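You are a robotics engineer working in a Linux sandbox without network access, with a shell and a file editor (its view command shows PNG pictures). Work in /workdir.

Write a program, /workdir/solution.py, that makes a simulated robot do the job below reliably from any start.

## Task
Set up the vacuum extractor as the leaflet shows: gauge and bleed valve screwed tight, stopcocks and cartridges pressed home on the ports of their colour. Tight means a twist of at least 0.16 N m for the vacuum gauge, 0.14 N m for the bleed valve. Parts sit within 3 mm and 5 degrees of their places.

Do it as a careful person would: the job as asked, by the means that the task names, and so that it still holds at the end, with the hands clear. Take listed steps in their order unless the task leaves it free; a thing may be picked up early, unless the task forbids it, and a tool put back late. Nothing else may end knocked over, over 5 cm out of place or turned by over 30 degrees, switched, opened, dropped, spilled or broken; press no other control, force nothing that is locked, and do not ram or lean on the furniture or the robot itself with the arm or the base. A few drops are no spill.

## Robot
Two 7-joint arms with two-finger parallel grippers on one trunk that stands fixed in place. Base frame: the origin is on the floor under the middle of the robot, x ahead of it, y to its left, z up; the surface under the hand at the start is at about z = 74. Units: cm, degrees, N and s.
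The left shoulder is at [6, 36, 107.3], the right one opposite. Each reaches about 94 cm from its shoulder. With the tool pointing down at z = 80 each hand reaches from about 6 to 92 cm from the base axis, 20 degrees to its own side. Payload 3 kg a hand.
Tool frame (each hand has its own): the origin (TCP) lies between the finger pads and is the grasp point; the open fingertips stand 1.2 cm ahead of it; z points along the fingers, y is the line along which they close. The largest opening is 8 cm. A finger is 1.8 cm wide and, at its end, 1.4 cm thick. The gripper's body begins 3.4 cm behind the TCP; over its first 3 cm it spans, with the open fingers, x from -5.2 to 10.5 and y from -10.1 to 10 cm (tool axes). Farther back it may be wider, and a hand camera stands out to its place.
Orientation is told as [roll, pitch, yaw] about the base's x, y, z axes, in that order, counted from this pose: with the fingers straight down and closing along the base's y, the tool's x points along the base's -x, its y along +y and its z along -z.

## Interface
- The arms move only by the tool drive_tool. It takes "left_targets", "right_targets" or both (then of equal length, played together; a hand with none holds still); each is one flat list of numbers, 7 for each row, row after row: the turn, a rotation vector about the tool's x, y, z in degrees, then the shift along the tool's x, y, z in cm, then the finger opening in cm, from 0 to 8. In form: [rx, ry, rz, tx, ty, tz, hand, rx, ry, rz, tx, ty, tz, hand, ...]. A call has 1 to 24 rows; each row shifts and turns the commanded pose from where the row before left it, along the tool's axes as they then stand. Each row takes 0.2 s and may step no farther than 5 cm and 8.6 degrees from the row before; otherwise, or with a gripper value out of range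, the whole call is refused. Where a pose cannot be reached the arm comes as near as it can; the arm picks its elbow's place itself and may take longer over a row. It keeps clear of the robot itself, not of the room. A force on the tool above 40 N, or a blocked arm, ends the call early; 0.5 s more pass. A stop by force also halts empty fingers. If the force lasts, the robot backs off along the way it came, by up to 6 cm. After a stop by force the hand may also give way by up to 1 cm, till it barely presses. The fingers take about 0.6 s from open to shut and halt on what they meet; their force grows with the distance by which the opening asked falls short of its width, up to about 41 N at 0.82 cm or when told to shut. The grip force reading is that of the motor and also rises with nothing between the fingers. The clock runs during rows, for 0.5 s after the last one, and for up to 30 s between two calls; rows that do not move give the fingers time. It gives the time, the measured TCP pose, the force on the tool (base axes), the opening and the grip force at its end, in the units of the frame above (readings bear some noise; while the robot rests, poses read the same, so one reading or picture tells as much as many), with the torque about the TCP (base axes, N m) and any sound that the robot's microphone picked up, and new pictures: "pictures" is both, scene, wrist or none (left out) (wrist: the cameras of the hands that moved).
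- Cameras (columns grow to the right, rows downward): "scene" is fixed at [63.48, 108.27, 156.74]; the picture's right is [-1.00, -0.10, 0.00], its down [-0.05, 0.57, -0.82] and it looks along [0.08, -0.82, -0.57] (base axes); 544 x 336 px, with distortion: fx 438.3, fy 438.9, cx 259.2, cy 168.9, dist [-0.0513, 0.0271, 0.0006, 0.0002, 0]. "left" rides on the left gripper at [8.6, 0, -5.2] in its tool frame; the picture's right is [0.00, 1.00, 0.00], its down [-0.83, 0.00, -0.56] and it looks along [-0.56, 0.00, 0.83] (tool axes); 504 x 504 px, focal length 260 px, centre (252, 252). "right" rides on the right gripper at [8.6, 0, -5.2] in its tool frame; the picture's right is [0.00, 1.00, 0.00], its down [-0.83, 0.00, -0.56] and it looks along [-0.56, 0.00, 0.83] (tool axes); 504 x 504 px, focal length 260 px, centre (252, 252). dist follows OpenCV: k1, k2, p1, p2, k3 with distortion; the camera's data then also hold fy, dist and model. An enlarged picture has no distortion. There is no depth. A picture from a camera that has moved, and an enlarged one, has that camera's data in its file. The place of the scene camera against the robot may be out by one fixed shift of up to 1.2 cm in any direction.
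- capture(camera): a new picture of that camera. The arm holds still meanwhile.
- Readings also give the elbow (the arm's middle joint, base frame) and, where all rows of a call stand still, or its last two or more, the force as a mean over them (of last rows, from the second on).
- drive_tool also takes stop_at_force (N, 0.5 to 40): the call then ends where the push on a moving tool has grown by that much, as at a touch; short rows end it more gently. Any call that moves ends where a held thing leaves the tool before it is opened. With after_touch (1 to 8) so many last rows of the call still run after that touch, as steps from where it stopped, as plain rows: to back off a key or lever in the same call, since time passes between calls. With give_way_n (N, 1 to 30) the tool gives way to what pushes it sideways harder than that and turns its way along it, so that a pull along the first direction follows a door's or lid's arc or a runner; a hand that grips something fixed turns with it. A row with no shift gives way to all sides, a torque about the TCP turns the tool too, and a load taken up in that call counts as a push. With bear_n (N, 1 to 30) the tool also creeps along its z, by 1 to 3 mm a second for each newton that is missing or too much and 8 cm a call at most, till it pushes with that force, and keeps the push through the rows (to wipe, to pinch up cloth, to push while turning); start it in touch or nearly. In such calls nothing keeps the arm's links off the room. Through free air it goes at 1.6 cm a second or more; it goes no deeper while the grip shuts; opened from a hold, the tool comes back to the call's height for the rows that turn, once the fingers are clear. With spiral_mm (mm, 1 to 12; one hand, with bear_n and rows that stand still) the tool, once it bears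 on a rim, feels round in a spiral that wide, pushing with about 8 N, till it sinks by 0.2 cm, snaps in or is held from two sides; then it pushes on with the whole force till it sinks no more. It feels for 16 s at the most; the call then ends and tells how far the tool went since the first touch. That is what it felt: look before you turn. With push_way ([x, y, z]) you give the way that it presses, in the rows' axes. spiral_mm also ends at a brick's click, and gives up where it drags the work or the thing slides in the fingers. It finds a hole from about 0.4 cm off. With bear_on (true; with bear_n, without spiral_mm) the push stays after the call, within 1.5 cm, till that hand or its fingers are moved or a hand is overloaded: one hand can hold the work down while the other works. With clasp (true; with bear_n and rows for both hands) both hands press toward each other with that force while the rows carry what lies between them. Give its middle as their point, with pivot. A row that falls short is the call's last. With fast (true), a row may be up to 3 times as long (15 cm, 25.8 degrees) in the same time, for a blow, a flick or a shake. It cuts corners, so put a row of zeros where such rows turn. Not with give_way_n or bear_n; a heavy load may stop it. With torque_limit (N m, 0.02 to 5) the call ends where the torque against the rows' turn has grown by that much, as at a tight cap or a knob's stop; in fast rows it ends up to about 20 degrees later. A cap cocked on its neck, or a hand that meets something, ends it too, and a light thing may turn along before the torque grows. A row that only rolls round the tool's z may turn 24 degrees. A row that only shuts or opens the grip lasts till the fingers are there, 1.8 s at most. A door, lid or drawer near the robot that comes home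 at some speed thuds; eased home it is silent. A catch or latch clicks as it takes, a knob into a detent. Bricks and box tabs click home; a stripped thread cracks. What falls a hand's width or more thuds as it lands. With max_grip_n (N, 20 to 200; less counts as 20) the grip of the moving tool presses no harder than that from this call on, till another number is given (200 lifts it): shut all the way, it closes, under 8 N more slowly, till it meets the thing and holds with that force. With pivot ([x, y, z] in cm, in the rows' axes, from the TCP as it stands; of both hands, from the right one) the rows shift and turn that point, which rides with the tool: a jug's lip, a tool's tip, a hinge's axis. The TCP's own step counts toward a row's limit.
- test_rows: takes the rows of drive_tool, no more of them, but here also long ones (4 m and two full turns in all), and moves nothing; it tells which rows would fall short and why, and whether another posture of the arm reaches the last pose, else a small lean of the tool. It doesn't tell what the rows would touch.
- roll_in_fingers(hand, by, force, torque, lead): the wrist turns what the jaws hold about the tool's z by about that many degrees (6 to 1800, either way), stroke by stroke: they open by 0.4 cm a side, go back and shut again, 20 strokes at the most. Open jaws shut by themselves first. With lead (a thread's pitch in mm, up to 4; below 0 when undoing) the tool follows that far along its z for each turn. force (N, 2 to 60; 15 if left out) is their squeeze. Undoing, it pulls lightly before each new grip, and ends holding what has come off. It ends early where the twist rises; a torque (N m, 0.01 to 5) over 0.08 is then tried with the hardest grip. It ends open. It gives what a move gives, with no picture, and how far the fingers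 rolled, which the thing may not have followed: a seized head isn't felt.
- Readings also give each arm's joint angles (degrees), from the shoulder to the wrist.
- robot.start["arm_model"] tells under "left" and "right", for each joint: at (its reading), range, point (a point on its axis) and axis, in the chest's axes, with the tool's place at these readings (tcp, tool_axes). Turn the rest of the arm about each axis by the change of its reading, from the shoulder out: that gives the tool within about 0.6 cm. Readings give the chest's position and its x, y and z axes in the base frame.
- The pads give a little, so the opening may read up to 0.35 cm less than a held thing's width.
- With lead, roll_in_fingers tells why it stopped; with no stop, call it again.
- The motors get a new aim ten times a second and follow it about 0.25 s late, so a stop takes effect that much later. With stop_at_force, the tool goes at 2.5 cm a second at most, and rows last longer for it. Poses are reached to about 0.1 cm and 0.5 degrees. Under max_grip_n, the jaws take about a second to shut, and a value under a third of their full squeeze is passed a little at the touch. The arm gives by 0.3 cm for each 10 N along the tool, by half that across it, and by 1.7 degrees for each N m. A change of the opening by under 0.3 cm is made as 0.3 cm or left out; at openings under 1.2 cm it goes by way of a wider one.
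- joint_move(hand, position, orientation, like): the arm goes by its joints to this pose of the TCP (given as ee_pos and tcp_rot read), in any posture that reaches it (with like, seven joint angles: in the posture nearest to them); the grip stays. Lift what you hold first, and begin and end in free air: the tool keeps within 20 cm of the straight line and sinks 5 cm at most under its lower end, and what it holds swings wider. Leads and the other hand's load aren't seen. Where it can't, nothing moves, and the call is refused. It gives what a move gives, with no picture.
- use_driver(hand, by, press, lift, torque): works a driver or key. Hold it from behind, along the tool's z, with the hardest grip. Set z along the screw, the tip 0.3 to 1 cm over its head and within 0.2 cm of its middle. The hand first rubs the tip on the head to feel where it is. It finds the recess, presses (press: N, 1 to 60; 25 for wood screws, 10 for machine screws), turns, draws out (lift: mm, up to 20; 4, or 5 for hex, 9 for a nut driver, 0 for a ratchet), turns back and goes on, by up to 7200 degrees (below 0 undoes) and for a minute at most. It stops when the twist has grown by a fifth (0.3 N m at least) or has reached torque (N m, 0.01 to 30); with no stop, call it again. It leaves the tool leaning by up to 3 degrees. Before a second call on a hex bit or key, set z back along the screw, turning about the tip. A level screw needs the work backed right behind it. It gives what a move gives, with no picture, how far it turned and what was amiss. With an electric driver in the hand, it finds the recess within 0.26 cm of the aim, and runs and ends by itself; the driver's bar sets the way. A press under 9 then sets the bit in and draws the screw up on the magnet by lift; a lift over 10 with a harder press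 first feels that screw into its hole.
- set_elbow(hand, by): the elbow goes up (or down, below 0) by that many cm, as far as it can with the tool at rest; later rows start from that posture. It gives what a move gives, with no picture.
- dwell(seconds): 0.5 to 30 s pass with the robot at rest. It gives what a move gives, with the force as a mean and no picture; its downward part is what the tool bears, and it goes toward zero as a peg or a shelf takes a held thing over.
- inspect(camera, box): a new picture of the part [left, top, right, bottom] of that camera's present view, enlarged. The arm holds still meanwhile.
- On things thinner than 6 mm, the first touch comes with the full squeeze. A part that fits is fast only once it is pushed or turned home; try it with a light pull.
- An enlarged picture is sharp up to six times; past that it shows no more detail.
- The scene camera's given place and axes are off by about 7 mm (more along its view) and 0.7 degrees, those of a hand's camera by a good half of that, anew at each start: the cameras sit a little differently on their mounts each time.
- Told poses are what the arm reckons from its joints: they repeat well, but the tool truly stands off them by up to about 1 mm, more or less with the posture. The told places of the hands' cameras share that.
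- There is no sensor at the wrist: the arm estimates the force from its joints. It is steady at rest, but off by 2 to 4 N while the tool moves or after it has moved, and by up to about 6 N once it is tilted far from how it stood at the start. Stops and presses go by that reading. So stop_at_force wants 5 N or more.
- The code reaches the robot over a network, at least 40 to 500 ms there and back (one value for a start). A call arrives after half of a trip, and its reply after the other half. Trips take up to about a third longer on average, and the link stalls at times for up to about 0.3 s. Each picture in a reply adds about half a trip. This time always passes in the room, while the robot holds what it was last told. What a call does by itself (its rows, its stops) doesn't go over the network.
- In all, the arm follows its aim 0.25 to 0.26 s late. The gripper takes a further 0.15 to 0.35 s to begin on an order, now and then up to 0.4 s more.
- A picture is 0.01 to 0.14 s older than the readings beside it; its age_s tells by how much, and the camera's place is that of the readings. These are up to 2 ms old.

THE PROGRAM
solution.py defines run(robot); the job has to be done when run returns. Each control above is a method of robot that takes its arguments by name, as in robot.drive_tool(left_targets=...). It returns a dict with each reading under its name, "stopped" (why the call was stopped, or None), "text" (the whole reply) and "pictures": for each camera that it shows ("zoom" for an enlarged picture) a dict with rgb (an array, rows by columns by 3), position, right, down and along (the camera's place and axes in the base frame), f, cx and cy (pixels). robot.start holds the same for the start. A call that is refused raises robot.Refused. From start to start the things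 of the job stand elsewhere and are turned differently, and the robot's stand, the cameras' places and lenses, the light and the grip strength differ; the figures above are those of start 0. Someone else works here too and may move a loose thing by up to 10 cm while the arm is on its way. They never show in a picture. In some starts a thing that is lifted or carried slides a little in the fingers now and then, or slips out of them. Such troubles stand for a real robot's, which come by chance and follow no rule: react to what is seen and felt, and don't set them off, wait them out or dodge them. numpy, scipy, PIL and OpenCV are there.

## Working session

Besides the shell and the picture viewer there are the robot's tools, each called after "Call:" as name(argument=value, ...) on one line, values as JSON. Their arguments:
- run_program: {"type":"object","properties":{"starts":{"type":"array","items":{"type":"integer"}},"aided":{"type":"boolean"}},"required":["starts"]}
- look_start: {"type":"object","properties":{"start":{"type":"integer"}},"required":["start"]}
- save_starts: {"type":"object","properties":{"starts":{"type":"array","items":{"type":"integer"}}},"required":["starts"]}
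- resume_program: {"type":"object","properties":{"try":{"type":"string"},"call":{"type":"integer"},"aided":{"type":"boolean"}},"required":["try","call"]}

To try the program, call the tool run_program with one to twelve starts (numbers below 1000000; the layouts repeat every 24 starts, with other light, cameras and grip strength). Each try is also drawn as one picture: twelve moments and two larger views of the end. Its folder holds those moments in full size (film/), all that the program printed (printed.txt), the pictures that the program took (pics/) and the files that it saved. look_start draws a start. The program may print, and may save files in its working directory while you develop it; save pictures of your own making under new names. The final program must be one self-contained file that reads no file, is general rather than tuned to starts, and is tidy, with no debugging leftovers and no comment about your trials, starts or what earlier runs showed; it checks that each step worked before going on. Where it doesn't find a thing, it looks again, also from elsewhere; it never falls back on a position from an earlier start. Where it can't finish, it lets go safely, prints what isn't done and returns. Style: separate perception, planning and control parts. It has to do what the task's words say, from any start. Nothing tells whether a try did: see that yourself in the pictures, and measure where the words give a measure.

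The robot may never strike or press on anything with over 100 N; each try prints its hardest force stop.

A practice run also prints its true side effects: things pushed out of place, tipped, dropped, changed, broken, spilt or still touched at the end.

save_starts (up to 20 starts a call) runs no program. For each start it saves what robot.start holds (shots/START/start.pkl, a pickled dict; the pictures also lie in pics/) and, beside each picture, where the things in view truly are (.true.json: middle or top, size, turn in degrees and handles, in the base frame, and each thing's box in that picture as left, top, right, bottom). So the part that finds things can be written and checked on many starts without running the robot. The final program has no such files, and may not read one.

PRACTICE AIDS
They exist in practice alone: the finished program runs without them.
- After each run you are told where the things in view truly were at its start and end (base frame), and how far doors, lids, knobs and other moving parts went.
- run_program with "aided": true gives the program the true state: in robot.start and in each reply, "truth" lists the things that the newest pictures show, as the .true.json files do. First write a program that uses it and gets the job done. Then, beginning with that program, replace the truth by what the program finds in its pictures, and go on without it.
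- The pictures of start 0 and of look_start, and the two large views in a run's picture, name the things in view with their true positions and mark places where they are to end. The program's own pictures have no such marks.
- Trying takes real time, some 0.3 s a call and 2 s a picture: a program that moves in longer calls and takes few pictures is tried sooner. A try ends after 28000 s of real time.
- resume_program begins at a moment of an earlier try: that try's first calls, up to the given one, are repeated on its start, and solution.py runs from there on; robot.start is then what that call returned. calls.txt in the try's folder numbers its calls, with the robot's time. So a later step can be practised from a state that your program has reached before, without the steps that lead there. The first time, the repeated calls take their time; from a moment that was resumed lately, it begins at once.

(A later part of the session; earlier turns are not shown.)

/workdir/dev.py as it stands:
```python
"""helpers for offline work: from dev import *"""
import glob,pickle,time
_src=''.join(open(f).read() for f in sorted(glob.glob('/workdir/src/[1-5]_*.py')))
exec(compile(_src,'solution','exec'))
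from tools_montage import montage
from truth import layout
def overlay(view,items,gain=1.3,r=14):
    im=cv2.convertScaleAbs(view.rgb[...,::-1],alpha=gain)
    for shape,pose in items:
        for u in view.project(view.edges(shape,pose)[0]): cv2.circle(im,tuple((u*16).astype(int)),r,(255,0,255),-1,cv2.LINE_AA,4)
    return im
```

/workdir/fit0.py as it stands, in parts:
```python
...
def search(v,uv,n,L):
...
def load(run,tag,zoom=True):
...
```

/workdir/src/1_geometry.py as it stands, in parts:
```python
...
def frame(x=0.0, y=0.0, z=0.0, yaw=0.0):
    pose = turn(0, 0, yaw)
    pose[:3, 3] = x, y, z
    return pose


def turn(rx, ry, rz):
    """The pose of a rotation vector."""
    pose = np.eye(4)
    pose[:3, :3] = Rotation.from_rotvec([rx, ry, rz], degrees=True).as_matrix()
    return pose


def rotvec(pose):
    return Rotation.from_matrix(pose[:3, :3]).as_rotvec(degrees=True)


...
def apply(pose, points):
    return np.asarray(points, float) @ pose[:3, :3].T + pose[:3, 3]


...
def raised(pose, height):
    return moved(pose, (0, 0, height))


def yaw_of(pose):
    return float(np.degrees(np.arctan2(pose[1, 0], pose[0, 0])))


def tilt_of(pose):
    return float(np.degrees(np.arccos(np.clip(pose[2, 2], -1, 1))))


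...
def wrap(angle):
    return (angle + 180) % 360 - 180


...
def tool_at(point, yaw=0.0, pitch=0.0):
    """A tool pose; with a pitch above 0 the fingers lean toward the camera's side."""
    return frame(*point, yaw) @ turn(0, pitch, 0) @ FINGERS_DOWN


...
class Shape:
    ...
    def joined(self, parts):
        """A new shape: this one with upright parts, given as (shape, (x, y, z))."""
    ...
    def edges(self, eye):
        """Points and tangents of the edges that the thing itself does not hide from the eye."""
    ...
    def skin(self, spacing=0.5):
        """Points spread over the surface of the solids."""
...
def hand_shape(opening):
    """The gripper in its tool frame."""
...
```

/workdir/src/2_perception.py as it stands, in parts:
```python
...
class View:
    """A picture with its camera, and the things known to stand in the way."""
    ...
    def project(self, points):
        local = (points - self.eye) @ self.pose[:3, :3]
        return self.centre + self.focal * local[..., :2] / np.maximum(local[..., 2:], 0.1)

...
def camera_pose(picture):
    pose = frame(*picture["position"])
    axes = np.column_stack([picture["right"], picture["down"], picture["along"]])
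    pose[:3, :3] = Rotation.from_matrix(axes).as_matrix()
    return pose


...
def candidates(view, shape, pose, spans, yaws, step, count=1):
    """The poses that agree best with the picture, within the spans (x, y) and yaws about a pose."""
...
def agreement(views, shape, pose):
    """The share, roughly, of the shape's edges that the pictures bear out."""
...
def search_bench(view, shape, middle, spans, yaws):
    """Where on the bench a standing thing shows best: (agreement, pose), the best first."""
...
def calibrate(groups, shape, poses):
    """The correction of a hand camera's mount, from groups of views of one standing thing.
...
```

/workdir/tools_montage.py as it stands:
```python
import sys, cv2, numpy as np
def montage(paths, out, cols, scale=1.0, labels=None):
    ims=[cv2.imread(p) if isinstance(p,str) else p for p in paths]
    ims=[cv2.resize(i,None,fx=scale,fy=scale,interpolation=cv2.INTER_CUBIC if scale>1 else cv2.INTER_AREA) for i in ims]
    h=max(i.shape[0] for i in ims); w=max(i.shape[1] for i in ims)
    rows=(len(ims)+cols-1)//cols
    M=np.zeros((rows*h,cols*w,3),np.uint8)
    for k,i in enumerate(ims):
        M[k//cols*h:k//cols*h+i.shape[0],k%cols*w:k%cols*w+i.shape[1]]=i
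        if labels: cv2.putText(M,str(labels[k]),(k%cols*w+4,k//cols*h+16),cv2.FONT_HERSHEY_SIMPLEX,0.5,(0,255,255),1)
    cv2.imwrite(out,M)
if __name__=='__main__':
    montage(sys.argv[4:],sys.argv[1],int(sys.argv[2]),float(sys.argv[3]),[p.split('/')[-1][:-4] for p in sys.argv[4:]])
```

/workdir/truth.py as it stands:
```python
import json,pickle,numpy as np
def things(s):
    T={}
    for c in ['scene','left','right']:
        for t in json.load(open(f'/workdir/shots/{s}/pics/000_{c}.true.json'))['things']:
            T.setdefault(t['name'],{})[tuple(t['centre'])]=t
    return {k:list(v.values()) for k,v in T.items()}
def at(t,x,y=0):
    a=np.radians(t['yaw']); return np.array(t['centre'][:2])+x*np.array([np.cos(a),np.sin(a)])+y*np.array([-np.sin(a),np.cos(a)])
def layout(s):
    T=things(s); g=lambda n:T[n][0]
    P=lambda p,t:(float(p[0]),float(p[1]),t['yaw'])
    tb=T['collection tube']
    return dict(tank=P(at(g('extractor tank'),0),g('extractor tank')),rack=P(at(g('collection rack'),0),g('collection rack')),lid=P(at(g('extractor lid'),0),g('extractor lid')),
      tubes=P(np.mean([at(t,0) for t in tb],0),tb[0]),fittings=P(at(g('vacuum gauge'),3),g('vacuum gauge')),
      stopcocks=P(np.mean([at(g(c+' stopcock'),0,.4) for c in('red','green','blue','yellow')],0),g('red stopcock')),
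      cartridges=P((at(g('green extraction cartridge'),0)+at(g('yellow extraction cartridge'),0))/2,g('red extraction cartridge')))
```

View /workdir/start0/pics/000_scene.png

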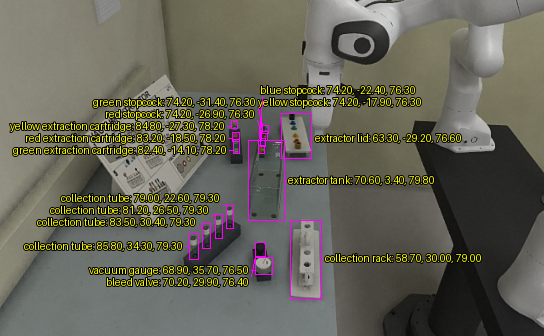

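```bash
cd /workdir && cat t_search.py && python -c "
import truth,json
for k,v in truth.things(0).items():
    print(k,[ {a:b for a,b in t.items() if a not in('box','name')} for t in v][:1])
for s in range(24):
    L=truth.layout(s); print(s,' '.join(f'{k[:4]}({v[0]:.0f},{v[1]:.0f},{v[2]:.0f})' for k,v in L.items()))
"
```

```text
from dev import *
ims=[]
for d in sorted(glob.glob('runs/009*/log.pkl')):
    s=int(d[14:-8]); T=layout(s); out=[]
    for p in pickle.load(open(d,'rb')):
        tool=frame(*p['pose'][0]); tool[:3,:3]=p['pose'][1]
        v=View(p,np.eye(4),[(hand_shape(8),tool)]); items=[]
        for name,key in {'left':[('tank','tank'),('rack','rack'),('tube holder','tubes'),('fitting holder','fittings')],'right':[('lid','lid'),('stopcock holder','stopcocks'),('cartridge holder','cartridges')]}[p['hand']]:
            sh=SHAPES[name].joined([(SHAPES[k],a) for k,a in STOCK.get(name,[])]); t=time.time()
            r=search_bench(v,sh,(73,v.eye[1],74),(22,28),np.arange(-150,-29,4))
            a,P=r[0]; other=max([b for b,Q in r if np.linalg.norm(Q[:2,3]-P[:2,3])>1]+[0])
            out.append('%s %.2f/%.2f (%.1f,%.1f,%.0f) %.1fs'%(key[:4],a,other,P[0,3]-T[key][0],P[1,3]-T[key][1],yaw_of(P)-T[key][2],time.time()-t)); items.append((sh,P))
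        ims.append(overlay(v,items,r=8)[40:420])
    print(s,' | '.join(out))
montage(ims[:4],'tmp/m.png',4,0.85)
extractor tank [{'centre': [70.6, 3.4, 79.8], 'size': [24.4, 8.4, 11.7], 'yaw': -91.0, 'tilt': 0, 'foot_top_z': [74.0, 85.7]}]
collection rack [{'centre': [58.7, 30.0, 79.0], 'size': [23.0, 7.0, 10.1], 'yaw': -90.0, 'tilt': 0, 'foot_top_z': [74.0, 84.1]}]
collection tube [{'centre': [85.8, 34.3, 79.3], 'size': [1.6, 1.6, 9.7], 'yaw': -120.0, 'tilt': 0, 'foot_top_z': [74.5, 84.2]}]
extractor lid [{'centre': [63.3, -29.2, 76.6], 'size': [24.4, 8.4, 5.2], 'yaw': -83.0, 'tilt': 0, 'foot_top_z': [74.0, 79.2]}]
vacuum gauge [{'centre': [68.9, 35.7, 76.5], 'size': [4.0, 4.0, 3.9], 'yaw': -78.0, 'tilt': 0, 'foot_top_z': [74.6, 78.5]}]
bleed valve [{'centre': [70.2, 29.9, 76.4], 'size': [2.6, 2.6, 3.7], 'yaw': -78.0, 'tilt': 0, 'foot_top_z': [74.6, 78.3]}]
red stopcock [{'centre': [74.2, -26.9, 76.3], 'size': [1.2, 2.0, 3.5], 'yaw': -90.0, 'tilt': 0, 'foot_top_z': [74.6, 78.1]}]
yellow stopcock [{'centre': [74.2, -17.9, 76.3], 'size': [1.2, 2.0, 3.5], 'yaw': -90.0, 'tilt': 0, 'foot_top_z': [74.6, 78.1]}]
green stopcock [{'centre': [74.2, -31.4, 76.3], 'size': [1.2, 2.0, 3.5], 'yaw': -90.0, 'tilt': 0, 'foot_top_z': [74.6, 78.1]}]
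blue stopcock [{'centre': [74.2, -22.4, 76.3], 'size': [1.2, 2.0, 3.5], 'yaw': -90.0, 'tilt': 0, 'foot_top_z': [74.6, 78.1]}]
red extraction cartridge [{'centre': [83.2, -18.5, 78.2], 'size': [2.1, 2.1, 7.4], 'yaw': -80.0, 'tilt': 0, 'foot_top_z': [74.5, 81.9]}]
yellow extraction cartridge [{'centre': [84.8, -27.3, 78.2], 'size': [2.1, 2.1, 7.4], 'yaw': -80.0, 'tilt': 0, 'foot_top_z': [74.5, 81.9]}]
green extraction cartridge [{'centre': [82.4, -14.1, 78.2], 'size': [2.1, 2.1, 7.4], 'yaw': -80.0, 'tilt': 0, 'foot_top_z': [74.5, 81.9]}]
0 tank(71,3,-91) rack(59,30,-90) lid(63,-29,-83) tube(82,28,-120) fitt(70,33,-78) stop(75,-25,-90) cart(84,-21,-80)
1 tank(79,7,-98) rack(61,24,-87) lid(58,-19,-89) tube(85,34,-58) fitt(69,23,-95) stop(72,-15,-66) cart(84,-22,-81)
2 tank(76,5,-115) rack(60,34,-76) lid(64,-24,-94) tube(82,34,-75) fitt(70,25,-86) stop(75,-18,-93) cart(85,-19,-68)
3 tank(75,7,-58) rack(62,39,-92) lid(59,-21,-94) tube(84,33,-95) fitt(72,29,-68) stop(74,-15,-102) cart(82,-20,-82)
4 tank(78,3,-73) rack(59,29,-85) lid(59,-26,-85) tube(84,29,-95) fitt(70,32,-107) stop(71,-26,-90) cart(83,-26,-63)
5 tank(76,5,-62) rack(60,26,-89) lid(64,-24,-82) tube(81,31,-82) fitt(74,34,-97) stop(76,-20,-99) cart(85,-18,-100)
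6 tank(76,7,-103) rack(59,33,-84) lid(59,-22,-93) tube(85,36,-95) fitt(72,26,-92) stop(75,-25,-86) cart(86,-19,-107)
7 tank(70,6,-66) rack(66,33,-90) lid(60,-24,-94) tube(86,27,-93) fitt(76,28,-63) stop(74,-21,-64) cart(82,-22,-91)
8 tank(77,2,-73) rack(60,36,-99) lid(63,-28,-98) tube(84,35,-98) fitt(72,33,-65) stop(74,-25,-85) cart(83,-22,-69)
9 tank(72,8,-118) rack(59,35,-90) lid(58,-25,-92) tube(81,38,-105) fitt(68,31,-99) stop(72,-20,-93) cart(81,-16,-72)
10 tank(78,6,-74) rack(58,34,-92) lid(59,-12,-88) tube(83,36,-112) fitt(69,32,-111) stop(72,-18,-70) cart(84,-25,-69)
11 tank(80,5,-71) rack(60,37,-88) lid(61,-13,-78) tube(80,36,-79) fitt(69,27,-101) stop(71,-23,-95) cart(84,-19,-102)
12 tank(78,9,-98) rack(64,30,-95) lid(59,-24,-96) tube(87,33,-103) fitt(77,33,-91) stop(70,-22,-94) cart(82,-19,-70)
13 tank(77,3,-74) rack(60,35,-83) lid(62,-13,-91) tube(84,26,-120) fitt(71,23,-115) stop(70,-23,-88) cart(83,-21,-124)
14 tank(78,3,-109) rack(66,32,-100) lid(58,-22,-90) tube(86,31,-88) fitt(78,23,-113) stop(66,-18,-92) cart(81,-24,-86)
15 tank(71,5,-106) rack(59,32,-87) lid(62,-26,-96) tube(84,32,-87) fitt(69,33,-82) stop(76,-23,-80) cart(87,-20,-117)
16 tank(73,10,-88) rack(59,34,-93) lid(62,-29,-76) tube(84,27,-88) fitt(70,33,-107) stop(74,-16,-100) cart(88,-22,-57)
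17 tank(75,6,-109) rack(62,35,-97) lid(60,-26,-88) tube(81,32,-103) fitt(72,26,-95) stop(74,-19,-94) cart(82,-24,-86)
18 tank(77,3,-70) rack(60,28,-79) lid(62,-26,-90) tube(84,27,-85) fitt(75,31,-113) stop(73,-24,-59) cart(86,-21,-98)
19 tank(72,5,-86) rack(60,30,-92) lid(63,-28,-101) tube(81,32,-93) fitt(71,30,-80) stop(73,-22,-91) cart(82,-16,-81)
20 tank(78,7,-118) rack(58,34,-91) lid(60,-16,-86) tube(87,34,-99) fitt(75,30,-71) stop(71,-24,-88) cart(79,-26,-97)
21 tank(71,9,-86) rack(60,32,-88) lid(59,-25,-89) tube(85,36,-54) fitt(71,30,-107) stop(68,-18,-88) cart(86,-16,-117)
22 tank(76,5,-68) rack(58,30,-90) lid(59,-21,-95) tube(84,33,-91) fitt(72,35,-63) stop(76,-25,-60) cart(87,-21,-98)
23 tank(79,5,-63) rack(60,37,-98) lid(62,-27,-79) tube(83,37,-75) fitt(71,27,-74) stop(74,-22,-79) cart(86,-22,-113)
```

```bash
cd /workdir && cat > src/3_planning.py <<'EOF'


# ======================================================================
# Planning
# ======================================================================

SIGN = {"left": 1, "right": -1}


def split(tool, side):
    """A tool's orientation as a lean (rotation vector) after a yaw, counted within the wrist's range."""
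    axis = np.cross((0, 0, -1), tool[:3, 2])
    lean = axis * np.degrees(np.arcsin(min(1, np.linalg.norm(axis)))) / max(np.linalg.norm(axis), 1e-9)
    middle = -60 * SIGN[side]
    return np.r_[lean, middle + wrap(yaw_of(turn(*-lean) @ tool @ FINGERS_DOWN) - middle)]


def between(start, goal, side, step, angle=8.0):
    """Tool poses along the straight way, without the start."""
    first, last = (np.r_[pose[:3, 3], split(pose, side)] for pose in (start, goal))
    span = last - first
    count = int(np.ceil(max(np.linalg.norm(span[:3]) / step, np.linalg.norm(span[3:]) / angle, 1)))
    return [frame(*values[:3]) @ turn(*values[3:6]) @ tool_at((0, 0, 0), values[6])
            for values in np.linspace(first, last, count + 1)[1:]]
EOF
cat > src/4_control.py <<'EOF'


# ======================================================================
# Control
# ======================================================================

class Arm:
    """One arm with its gripper and camera."""

    def __init__(self, robot, side, readings):
        self.robot, self.side, self.readings = robot, side, readings
        self.jaws = 8.0
        self.mount = frame(8.6, 0, -5.2) @ turn(0, -34.1, 0) @ turn(0, 0, 90)
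        self.correction = np.eye(4)

    def read(self, name):
        return np.array(self.readings[f"{self.side}_{name}"], float)

    @property
    def pose(self):
        pose = frame(*self.read("ee_pos"))
        pose[:3, :3] = Rotation.from_euler("xyz", self.read("tcp_rot"), degrees=True).as_matrix()
        return pose @ FINGERS_DOWN

    @property
    def opening(self):
        return float(self.read("opening"))

    def call(self, control, **arguments):
        reply = getattr(self.robot, control)(**arguments)
        self.readings.update(reply)
        return reply

    def drive(self, rows, **options):
        """Plays the rows; gives the reason of a stop, or None."""
        for first in range(0, len(rows), 24):
            targets = [float(value) for row in rows[first:first + 24] for value in (*row, self.jaws)]
            stopped = self.call("drive_tool", **{f"{self.side}_targets": targets}, **options)["stopped"]
            if stopped:
                return stopped
        return None

    def move(self, *goals, step=4.0, **options):
        poses = [self.pose]
        for goal in goals:
            poses += between(poses[-1], goal, self.side, step)
        steps = [inv(before) @ after for before, after in zip(poses, poses[1:])]
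        return self.drive([np.r_[rotvec(one), one[:3, 3]] for one in steps], **options)

    def still(self, rows=1, **options):
        return self.drive([np.zeros(6)] * rows, **options)

    def grip(self, opening, **options):
        self.jaws = float(np.clip(opening, 0, 8))
        return self.still(**options)

    def look(self, points=None, screens=()):
        """A picture of the hand's camera, enlarged round the points."""
        box = [0, 0, 504, 504]
        if points is not None:
            local = apply(inv(self.pose @ self.mount @ self.correction), points)
            pixels = np.clip(252 + 260 * local[:, :2] / np.maximum(local[:, 2:], 1), 0, 504)
            half = np.clip(np.ptp(pixels, axis=0).max() / 2 + 10, 42, 252)
            middle = np.clip((pixels.min(0) + pixels.max(0)) / 2, half, 504 - half)
            box = [int(value) for value in (*middle - half, *middle + half)]
        picture = self.robot.inspect(camera=self.side, box=box)["pictures"]["zoom"]
        return View(picture, self.correction, [(hand_shape(self.opening), self.pose), *screens])
EOF
cat > devtail.py <<'EOF'


# ---------------------------------------------------------------- dev only
import pickle as _pk, traceback as _tb
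LOG = []
def say(arm, tag=''):
    r = arm.readings; h = arm.side
    print(tag, 't', r['time'], r[h+'_ee_pos'], r[h+'_tcp_rot'], 'F', r[h+'_ft_force'], 'T', r[h+'_wrist_torque'], 'o', r[h+'_opening'], r[h+'_finger_force'], r.get('stopped'))
def keep(view, tag, items=()):
    LOG.append(dict(tag=tag, rgb=view.rgb, told=view.told, pose=view.pose, f=view.focal, centre=view.centre, screens=[(s.solids, p) for s, p in view.screens],
                    marks=[view.project(view.edges(s, p)[0]) for s, p in items]))
def ps(p): return '(%.2f %.2f %.2f | yaw %.2f tilt %.2f)' % (*p[:3, 3], yaw_of(p), tilt_of(p))
def dump(): _pk.dump(LOG, open('log.pkl', 'wb'))
EOF
cat > body.py <<'EOF'

def whole(name): return SHAPES[name].joined([(SHAPES[k],a) for k,a in STOCK.get(name,[])])
def survey(arm,names):
    s=SIGN[arm.side]
    arm.move(tool_at((71,19*s,109),0,15)); arm.still()
    v=arm.look(); out={}
    for n in names:
        a,P=search_bench(v,whole(n),(73,v.eye[1],74),(22,28),np.arange(-150,-29,4))[0]
        out[n]=P; print(n,round(a,2),ps(P))
    keep(v,'survey',[(whole(n),P) for n,P in out.items()])
    return out
def calib(arm,name,P,top):
    s=SIGN[arm.side]; groups=[]; poses=[]; sh=SHAPES[name]
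    for h,dy,yaws in((top+16,0,(0,-90,-180)),(max(top+5,14),0,(-180,-90,0))):
        g=[]
        for yaw in yaws:
            arm.move(tool_at(P[:3,3]+(0,dy,h),yaw*s)); arm.still()
            v=arm.look()
            Q=candidates(v,sh,P,(2,2),np.arange(-4,4.1,1),0.2)[0]
            Q=fit([v],sh,Q,(3,3,1,1,1,20),0.4)
            print(h,yaw,ps(Q),round(agreement([v],sh,Q),2)); g.append(v); poses.append(Q)
        groups.append(g)
    c,P=calibrate(groups,sh,poses); arm.correction=c
    print('corr',c[:3,3].round(3),rotvec(c).round(3),ps(P))
    for g in groups:
        for v in g:
            Q=fit([v],sh,P,STANDING,0.1); print('   ',ps(Q),round(agreement([v],sh,P),2)); keep(v,'cal',[(sh,P)])
    return P
def run(robot):
    R=dict(robot.start); L=Arm(robot,'left',R); Rr=Arm(robot,'right',R)
    try:
        print('mount',(inv(L.mount)@inv(L.pose)@camera_pose(robot.start['pictures']['left'])).round(3))
        W=survey(Rr,['lid','stopcock holder','cartridge holder'])
        W['lid']=calib(Rr,'lid',W['lid'],5.2)
        Rr.move(tool_at((52,-42,108)))
        W.update(survey(L,['tank','rack','tube holder','fitting holder']))
        W['rack']=calib(L,'rack',W['rack'],10.1)
        T=W['tank']; L.grip(3)
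        g=T@tool_at((0,-3.95,TANK_RIM-0.8),0)
        L.move(raised(L.pose,5),raised(g,8)); L.still(); v=L.look()
        T=candidates(v,SHAPES['tank'],frame(*T[:2,3],74,yaw_of(T)),(2,2),np.arange(-4,4.1,1),0.2)[0]; T=fit([v],SHAPES['tank'],T,STANDING); keep(v,'tank',[(SHAPES['tank'],T)]); print('tank',ps(T))
        g=T@tool_at((0,-3.95,TANK_RIM-0.8),0)
        L.move(raised(g,3)); L.move(g,step=1,stop_at_force=8); say(L,'down')
        L.grip(0); L.still(3); say(L,'grip')
        L.move(raised(L.pose,0.6),step=0.3); L.still(3); say(L,'lift')
        keep(L.look(),'lifted')
        goal=frame(68.5,3,T[2,3],-90)@inv(T)@L.pose
        L.move(goal,step=1); L.still(3); say(L,'moved')
        L.move(raised(L.pose,-0.6),step=0.3,stop_at_force=8); L.still(3); say(L,'set')
        L.grip(3); L.move(raised(L.pose,8)); L.still(); v=L.look()
        T=fit([v],SHAPES['tank'],frame(68.5,3,74,-90),STANDING,0.5); keep(v,'tank',[(SHAPES['tank'],T)]); print('tank',ps(T))
    finally: dump()
EOF
cat > exp.sh <<'EOF'
#!/bin/sh
cat src/[1-4]_*.py devtail.py ${1:-body.py} > solution.py && python -c "import solution"
EOF
chmod +x exp.sh && ./exp.sh
cat > show.py <<'EOF'
import sys,pickle,cv2,re,os,glob
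from tools_montage import montage
run,pat,cols,scale=sys.argv[1],sys.argv[2],int(sys.argv[3]),float(sys.argv[4])
marks=len(sys.argv)<=5
if os.path.exists('tmp/m.png'): os.remove('tmp/m.png')
L=pickle.load(open(glob.glob(f'runs/*{run}*/log.pkl')[-1],'rb'))
S=[(i,p) for i,p in enumerate(L) if re.search(pat,f"{i}:{p['tag']}")]
def draw(p):
    rgb=p['rgb'] if p['rgb'].ndim==3 else cv2.imdecode(p['rgb'],1)
    im=cv2.convertScaleAbs(rgb[...,::-1],alpha=1.3)
    for m in p.get('marks',[]) if marks else []:
        for u in m: cv2.circle(im,tuple((u*16).astype(int)),12,(255,0,255),-1,cv2.LINE_AA,4)
    return im
montage([draw(p) for i,p in S],'tmp/m.png',cols,scale,[f"{i}:{p['tag']}" for i,p in S])
EOF
```

```text
(no output)
```

Call:
run_program(starts=[4])

```text
start 4: the program ran to its end; ended at 90 s after 62 calls; force stops 0; side effects: none; picture: runs/010_start4/film.png
truly, at the start (base frame, cm): extractor tank middle [78.1, 3.1, 79.8], turned -73.0 degrees; collection rack middle [59.2, 29.4, 79.0], turned -85.0 degrees; collection tube middle [84.1, 36.0, 79.3], turned -95.0 degrees; collection tube middle [83.7, 31.6, 79.3], turned -95.0 degrees; collection tube middle [83.3, 27.1, 79.3], turned -95.0 degrees; collection tube middle [82.9, 22.6, 79.3], turned -95.0 degrees; extractor lid middle [59.4, -25.9, 76.6], turned -85.0 degrees; vacuum gauge middle [70.4, 34.5, 76.5], turned -107.0 degrees; bleed valve middle [68.7, 28.7, 76.4], turned -107.0 degrees; red stopcock middle [70.6, -27.8, 76.3], turned -90.0 degrees; yellow stopcock middle [70.7, -18.8, 76.3], turned -90.0 degrees; green stopcock middle [70.6, -32.3, 76.3], turned -90.0 degrees; blue stopcock middle [70.7, -23.3, 76.3], turned -90.0 degrees; red extraction cartridge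 middle [81.7, -23.7, 78.2], turned -63.0 degrees; yellow extraction cartridge middle [85.8, -31.7, 78.2], turned -63.0 degrees; green extraction cartridge middle [79.7, -19.7, 78.2], turned -63.0 degrees
truly, at the end (base frame, cm): extractor tank middle [68.5, 3.1, 79.8], turned -90.0 degrees; collection rack middle [59.2, 29.4, 79.0], turned -85.0 degrees; collection tube middle [84.1, 36.0, 79.3], turned -95.0 degrees; collection tube middle [83.7, 31.6, 79.3], turned -95.0 degrees; collection tube middle [83.3, 27.1, 79.3], turned -95.0 degrees; collection tube middle [82.9, 22.6, 79.3], turned -95.0 degrees; extractor lid middle [59.4, -25.9, 76.6], turned -85.0 degrees; vacuum gauge middle [70.4, 34.5, 76.5], turned -107.0 degrees; bleed valve middle [68.7, 28.7, 76.4], turned -107.0 degrees; red stopcock middle [70.6, -27.8, 76.3], turned -90.0 degrees; yellow stopcock middle [70.7, -18.8, 76.3], turned -90.0 degrees; green stopcock middle [70.6, -32.3, 76.3], turned -90.0 degrees; blue stopcock middle [70.7, -23.3, 76.3], turned -90.0 degrees; red extraction cartridge middle [81.7, -23.7, 78.2], turned -63.0 degrees; yellow extraction cartridge middle [85.8, -31.7, 78.2], turned -63.0 degrees; green extraction cartridge middle [79.7, -19.7, 78.2], turned -63.0 degrees

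stopcock holder 0.77 (71.21 -25.71 73.81 | yaw -90.08 tilt 0.00)
cartridge holder 0.73 (82.75 -25.84 73.68 | yaw -62.85 tilt 0.05)
21.2 0 (60.00 -26.16 73.18 | yaw -85.41 tilt 0.45) 0.92
21.2 -90 (59.76 -25.32 73.22 | yaw -85.39 tilt 0.24) 0.93
21.2 -180 (58.94 -25.57 73.21 | yaw -85.41 tilt 0.62) 0.92
14 -180 (58.90 -25.59 73.22 | yaw -85.42 tilt 0.55) 0.9
14 -90 (59.76 -25.29 73.21 | yaw -85.42 tilt 0.14) 0.93
14 0 (60.03 -26.18 73.21 | yaw -85.41 tilt 0.43) 0.9
corr [ 0.277 -0.576 -0.359] [-0.294  0.049 -0.028] (59.46 -25.87 73.23 | yaw -85.36 tilt 0.01)
    (59.46 -25.86 73.22 | yaw -85.35 tilt 0.01) 0.92
    (59.46 -25.87 73.23 | yaw -85.34 tilt 0.02) 0.93
    (59.46 -25.87 73.23 | yaw -85.34 tilt 0.02) 0.92
    (59.46 -25.88 73.24 | yaw -85.37 tilt 0.02) 0.9
    (59.46 -25.88 73.24 | yaw -85.37 tilt 0.02) 0.93
    (59.46 -25.88 73.23 | yaw -85.36 tilt 0.01) 0.89
tank 0.59 (77.89 3.70 74.00 | yaw -73.35 tilt 0.04)
rack 0.9 (58.93 30.27 74.06 | yaw -85.17 tilt 0.06)
tube holder 0.62 (83.35 30.05 74.00 | yaw -95.31 tilt 0.03)
fitting holder 0.6 (69.33 32.34 74.05 | yaw -106.81 tilt 0.02)
26.1 0 (58.84 30.24 74.13 | yaw -85.22 tilt 0.17) 0.89
26.1 -90 (59.95 29.80 74.12 | yaw -85.22 tilt 0.26) 0.88
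26.1 -180 (59.52 28.65 74.15 | yaw -85.21 tilt 0.20) 0.83
15.1 -180 (59.43 28.63 74.09 | yaw -85.22 tilt 0.17) 0.85
15.1 -90 (59.95 29.73 74.13 | yaw -85.23 tilt 0.30) 0.85
15.1 0 (58.88 30.22 74.14 | yaw -85.20 tilt 0.18) 0.91
corr [-0.768  0.126  0.154] [-0.28  -0.064  0.089] (59.17 29.44 74.11 | yaw -85.32 tilt 0.01)
    (59.17 29.45 74.11 | yaw -85.32 tilt 0.01) 0.89
    (59.16 29.45 74.11 | yaw -85.33 tilt 0.01) 0.88
    (59.18 29.43 74.11 | yaw -85.31 tilt 0.01) 0.82
    (59.15 29.42 74.09 | yaw -85.34 tilt 0.01) 0.86
    (59.16 29.44 74.12 | yaw -85.34 tilt 0.01) 0.84
    (59.17 29.43 74.12 | yaw -85.29 tilt 0.01) 0.91
tank (78.12 3.08 74.01 | yaw -73.55 tilt 0.01)
down t 74.6 [74.33, 2.01, 84.88] [-0.1, -0.1, -73.7] F [-1.0, -0.6, 1.2] T [0.12, -0.22, 0.0] o 3.02 0.1 None
grip t 77.1 [74.31, 2.01, 84.86] [0.1, -0.4, -73.3] F [-1.8, -0.3, -0.5] T [-0.02, -0.18, 0.21] o 0.6 42.5 None
lift t 79.6 [74.27, 2.02, 85.02] [-0.7, -0.1, -73.7] F [0.2, -1.6, -13.7] T [0.07, 0.33, 0.0] o 0.6 42.6 None
moved t 83.9 [64.5, 3.07, 85.36] [0.3, 0.3, -90.0] F [-1.0, 0.2, -13.9] T [0.05, 0.28, -0.07] o 0.6 42.1 None
set t 86.2 [64.59, 3.07, 84.9] [0.4, -0.1, -90.0] F [-0.3, 2.1, -9.3] T [-0.18, 0.36, -0.05] o 0.6 42.0 None
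tank (68.53 3.02 74.04 | yaw -90.26 tilt 0.01)
```

```bash
cd /workdir
cat > t_tank.py <<'EOF'
from dev import *
def margin(tool,side):
    d=tool[:3,3]-20.7*tool[:3,2]-(6,36*SIGN[side],107.3); al=d@tool[:3,2]
    return 71.9-np.hypot(np.linalg.norm(d-al*tool[:3,2])-8.8,al)
def whole(name): return SHAPES[name].joined([(SHAPES[k],a) for k,a in STOCK.get(name,[])])
names=dict(rack='rack',lid='lid',tubes='tube holder',fittings='fitting holder',stopcocks='stopcock holder',cartridges='cartridge holder')
hs=hand_shape(2).skin(0.8)
def boxd(P,pts):
    q=np.abs(apply(inv(P),pts)[:,:2])-(12.2,4.2)
    return (np.linalg.norm(np.maximum(q,0),axis=1)+np.minimum(q.max(1),0)).min()
for s in range(24):
    T={k:frame(v[0],v[1],74,v[2]) for k,v in layout(s).items()}
    sk={k:apply(T[k],whole(n).skin(1.0)) for k,n in names.items()}
    # hand points (below 87.5) for the nearest stopcock, for a few yaws
    hp=[]
    for d in (-30,0,30):
      for flip in (0,180):
        pts=apply(T['stopcocks']@tool_at((-6.75,0,4.7),d+flip),hs); hp.append(pts[pts[:,2]<87.5])
    out=[]
    for gone in ([],['rack'],['rack','lid']):
        obs=np.vstack([v for k,v in sk.items() if k not in gone]); obs=obs[np.abs(obs[:,1]-4)<26]
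        C=[]
        for x in np.arange(58,80):
          for y in np.arange(-4,15):
            for yaw in (-110,-100,-90,-80,-70):
                P=frame(x,y,74,yaw)
                m=min(margin(P@tool_at((-6.6,0,19)),'right'),margin(P@tool_at((10.4,0,19)),'left'))
                C.append((m,x,y,yaw))
        for m,x,y,yaw in sorted(C,reverse=True):
            P=frame(x,y,74,yaw)
            if boxd(P,obs)>1.5 and max(boxd(P,h) for h in hp)>0.8: break
        out.append('%5.1f (%d,%d,%d)'%(m,x,y,yaw))
    print(s,' | '.join(out))
EOF
python t_tank.py
```

```text
0  12.3 (58,-2,-110) |  12.3 (58,-2,-110) |  12.3 (58,-2,-110)
1  -6.2 (77,7,-90) |   9.7 (58,8,-70) |  12.3 (58,-2,-110)
2  12.3 (58,-2,-110) |  12.3 (58,-2,-110) |  12.3 (58,-2,-110)
3  11.1 (58,6,-70) |  11.1 (58,6,-70) |  12.3 (58,-2,-110)
4  11.9 (58,2,-90) |  11.9 (58,2,-90) |  12.3 (58,-2,-110)
5   3.4 (67,3,-100) |  11.9 (58,2,-90) |  12.3 (58,-2,-110)
6  11.4 (58,5,-70) |  11.4 (58,5,-70) |  12.3 (58,-2,-110)
7  11.5 (58,4,-80) |  11.5 (58,4,-80) |  12.3 (58,-2,-110)
8  12.3 (58,-2,-110) |  12.3 (58,-2,-110) |  12.3 (58,-2,-110)
9  11.9 (58,2,-90) |  11.9 (58,2,-90) |  12.3 (58,-2,-110)
10   3.9 (66,8,-70) |   4.4 (58,14,-80) |  12.3 (58,-2,-110)
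11   4.4 (67,6,-70) |   5.3 (58,14,-70) |  12.3 (58,-2,-110)
12  11.5 (58,4,-80) |  11.5 (58,4,-80) |  12.3 (58,-2,-110)
13   0.5 (72,4,-80) |   5.3 (58,14,-70) |  12.3 (58,-2,-110)
14  11.4 (58,5,-70) |  11.4 (58,5,-70) |  11.4 (58,5,-70)
15  11.9 (58,2,-90) |  11.9 (58,2,-90) |  12.3 (58,-2,-110)
16  12.3 (58,-2,-110) |  12.3 (58,-2,-110) |  12.3 (58,-2,-110)
17  11.9 (58,2,-90) |  11.9 (58,2,-90) |  12.3 (58,-2,-110)
18  11.9 (58,2,-90) |  11.9 (58,2,-90) |  12.3 (58,-2,-110)
19  12.3 (58,-2,-110) |  12.3 (58,-2,-110) |  12.3 (58,-2,-110)
20   5.2 (66,6,-70) |   7.5 (58,11,-70) |  12.3 (58,-2,-110)
21  11.9 (58,2,-90) |  11.9 (58,2,-90) |  12.2 (58,-1,-110)
22   6.9 (62,5,-90) |  11.1 (58,6,-70) |  12.3 (58,-2,-110)
23  12.2 (58,-1,-110) |  12.2 (58,-1,-110) |  12.3 (58,-2,-110)
```

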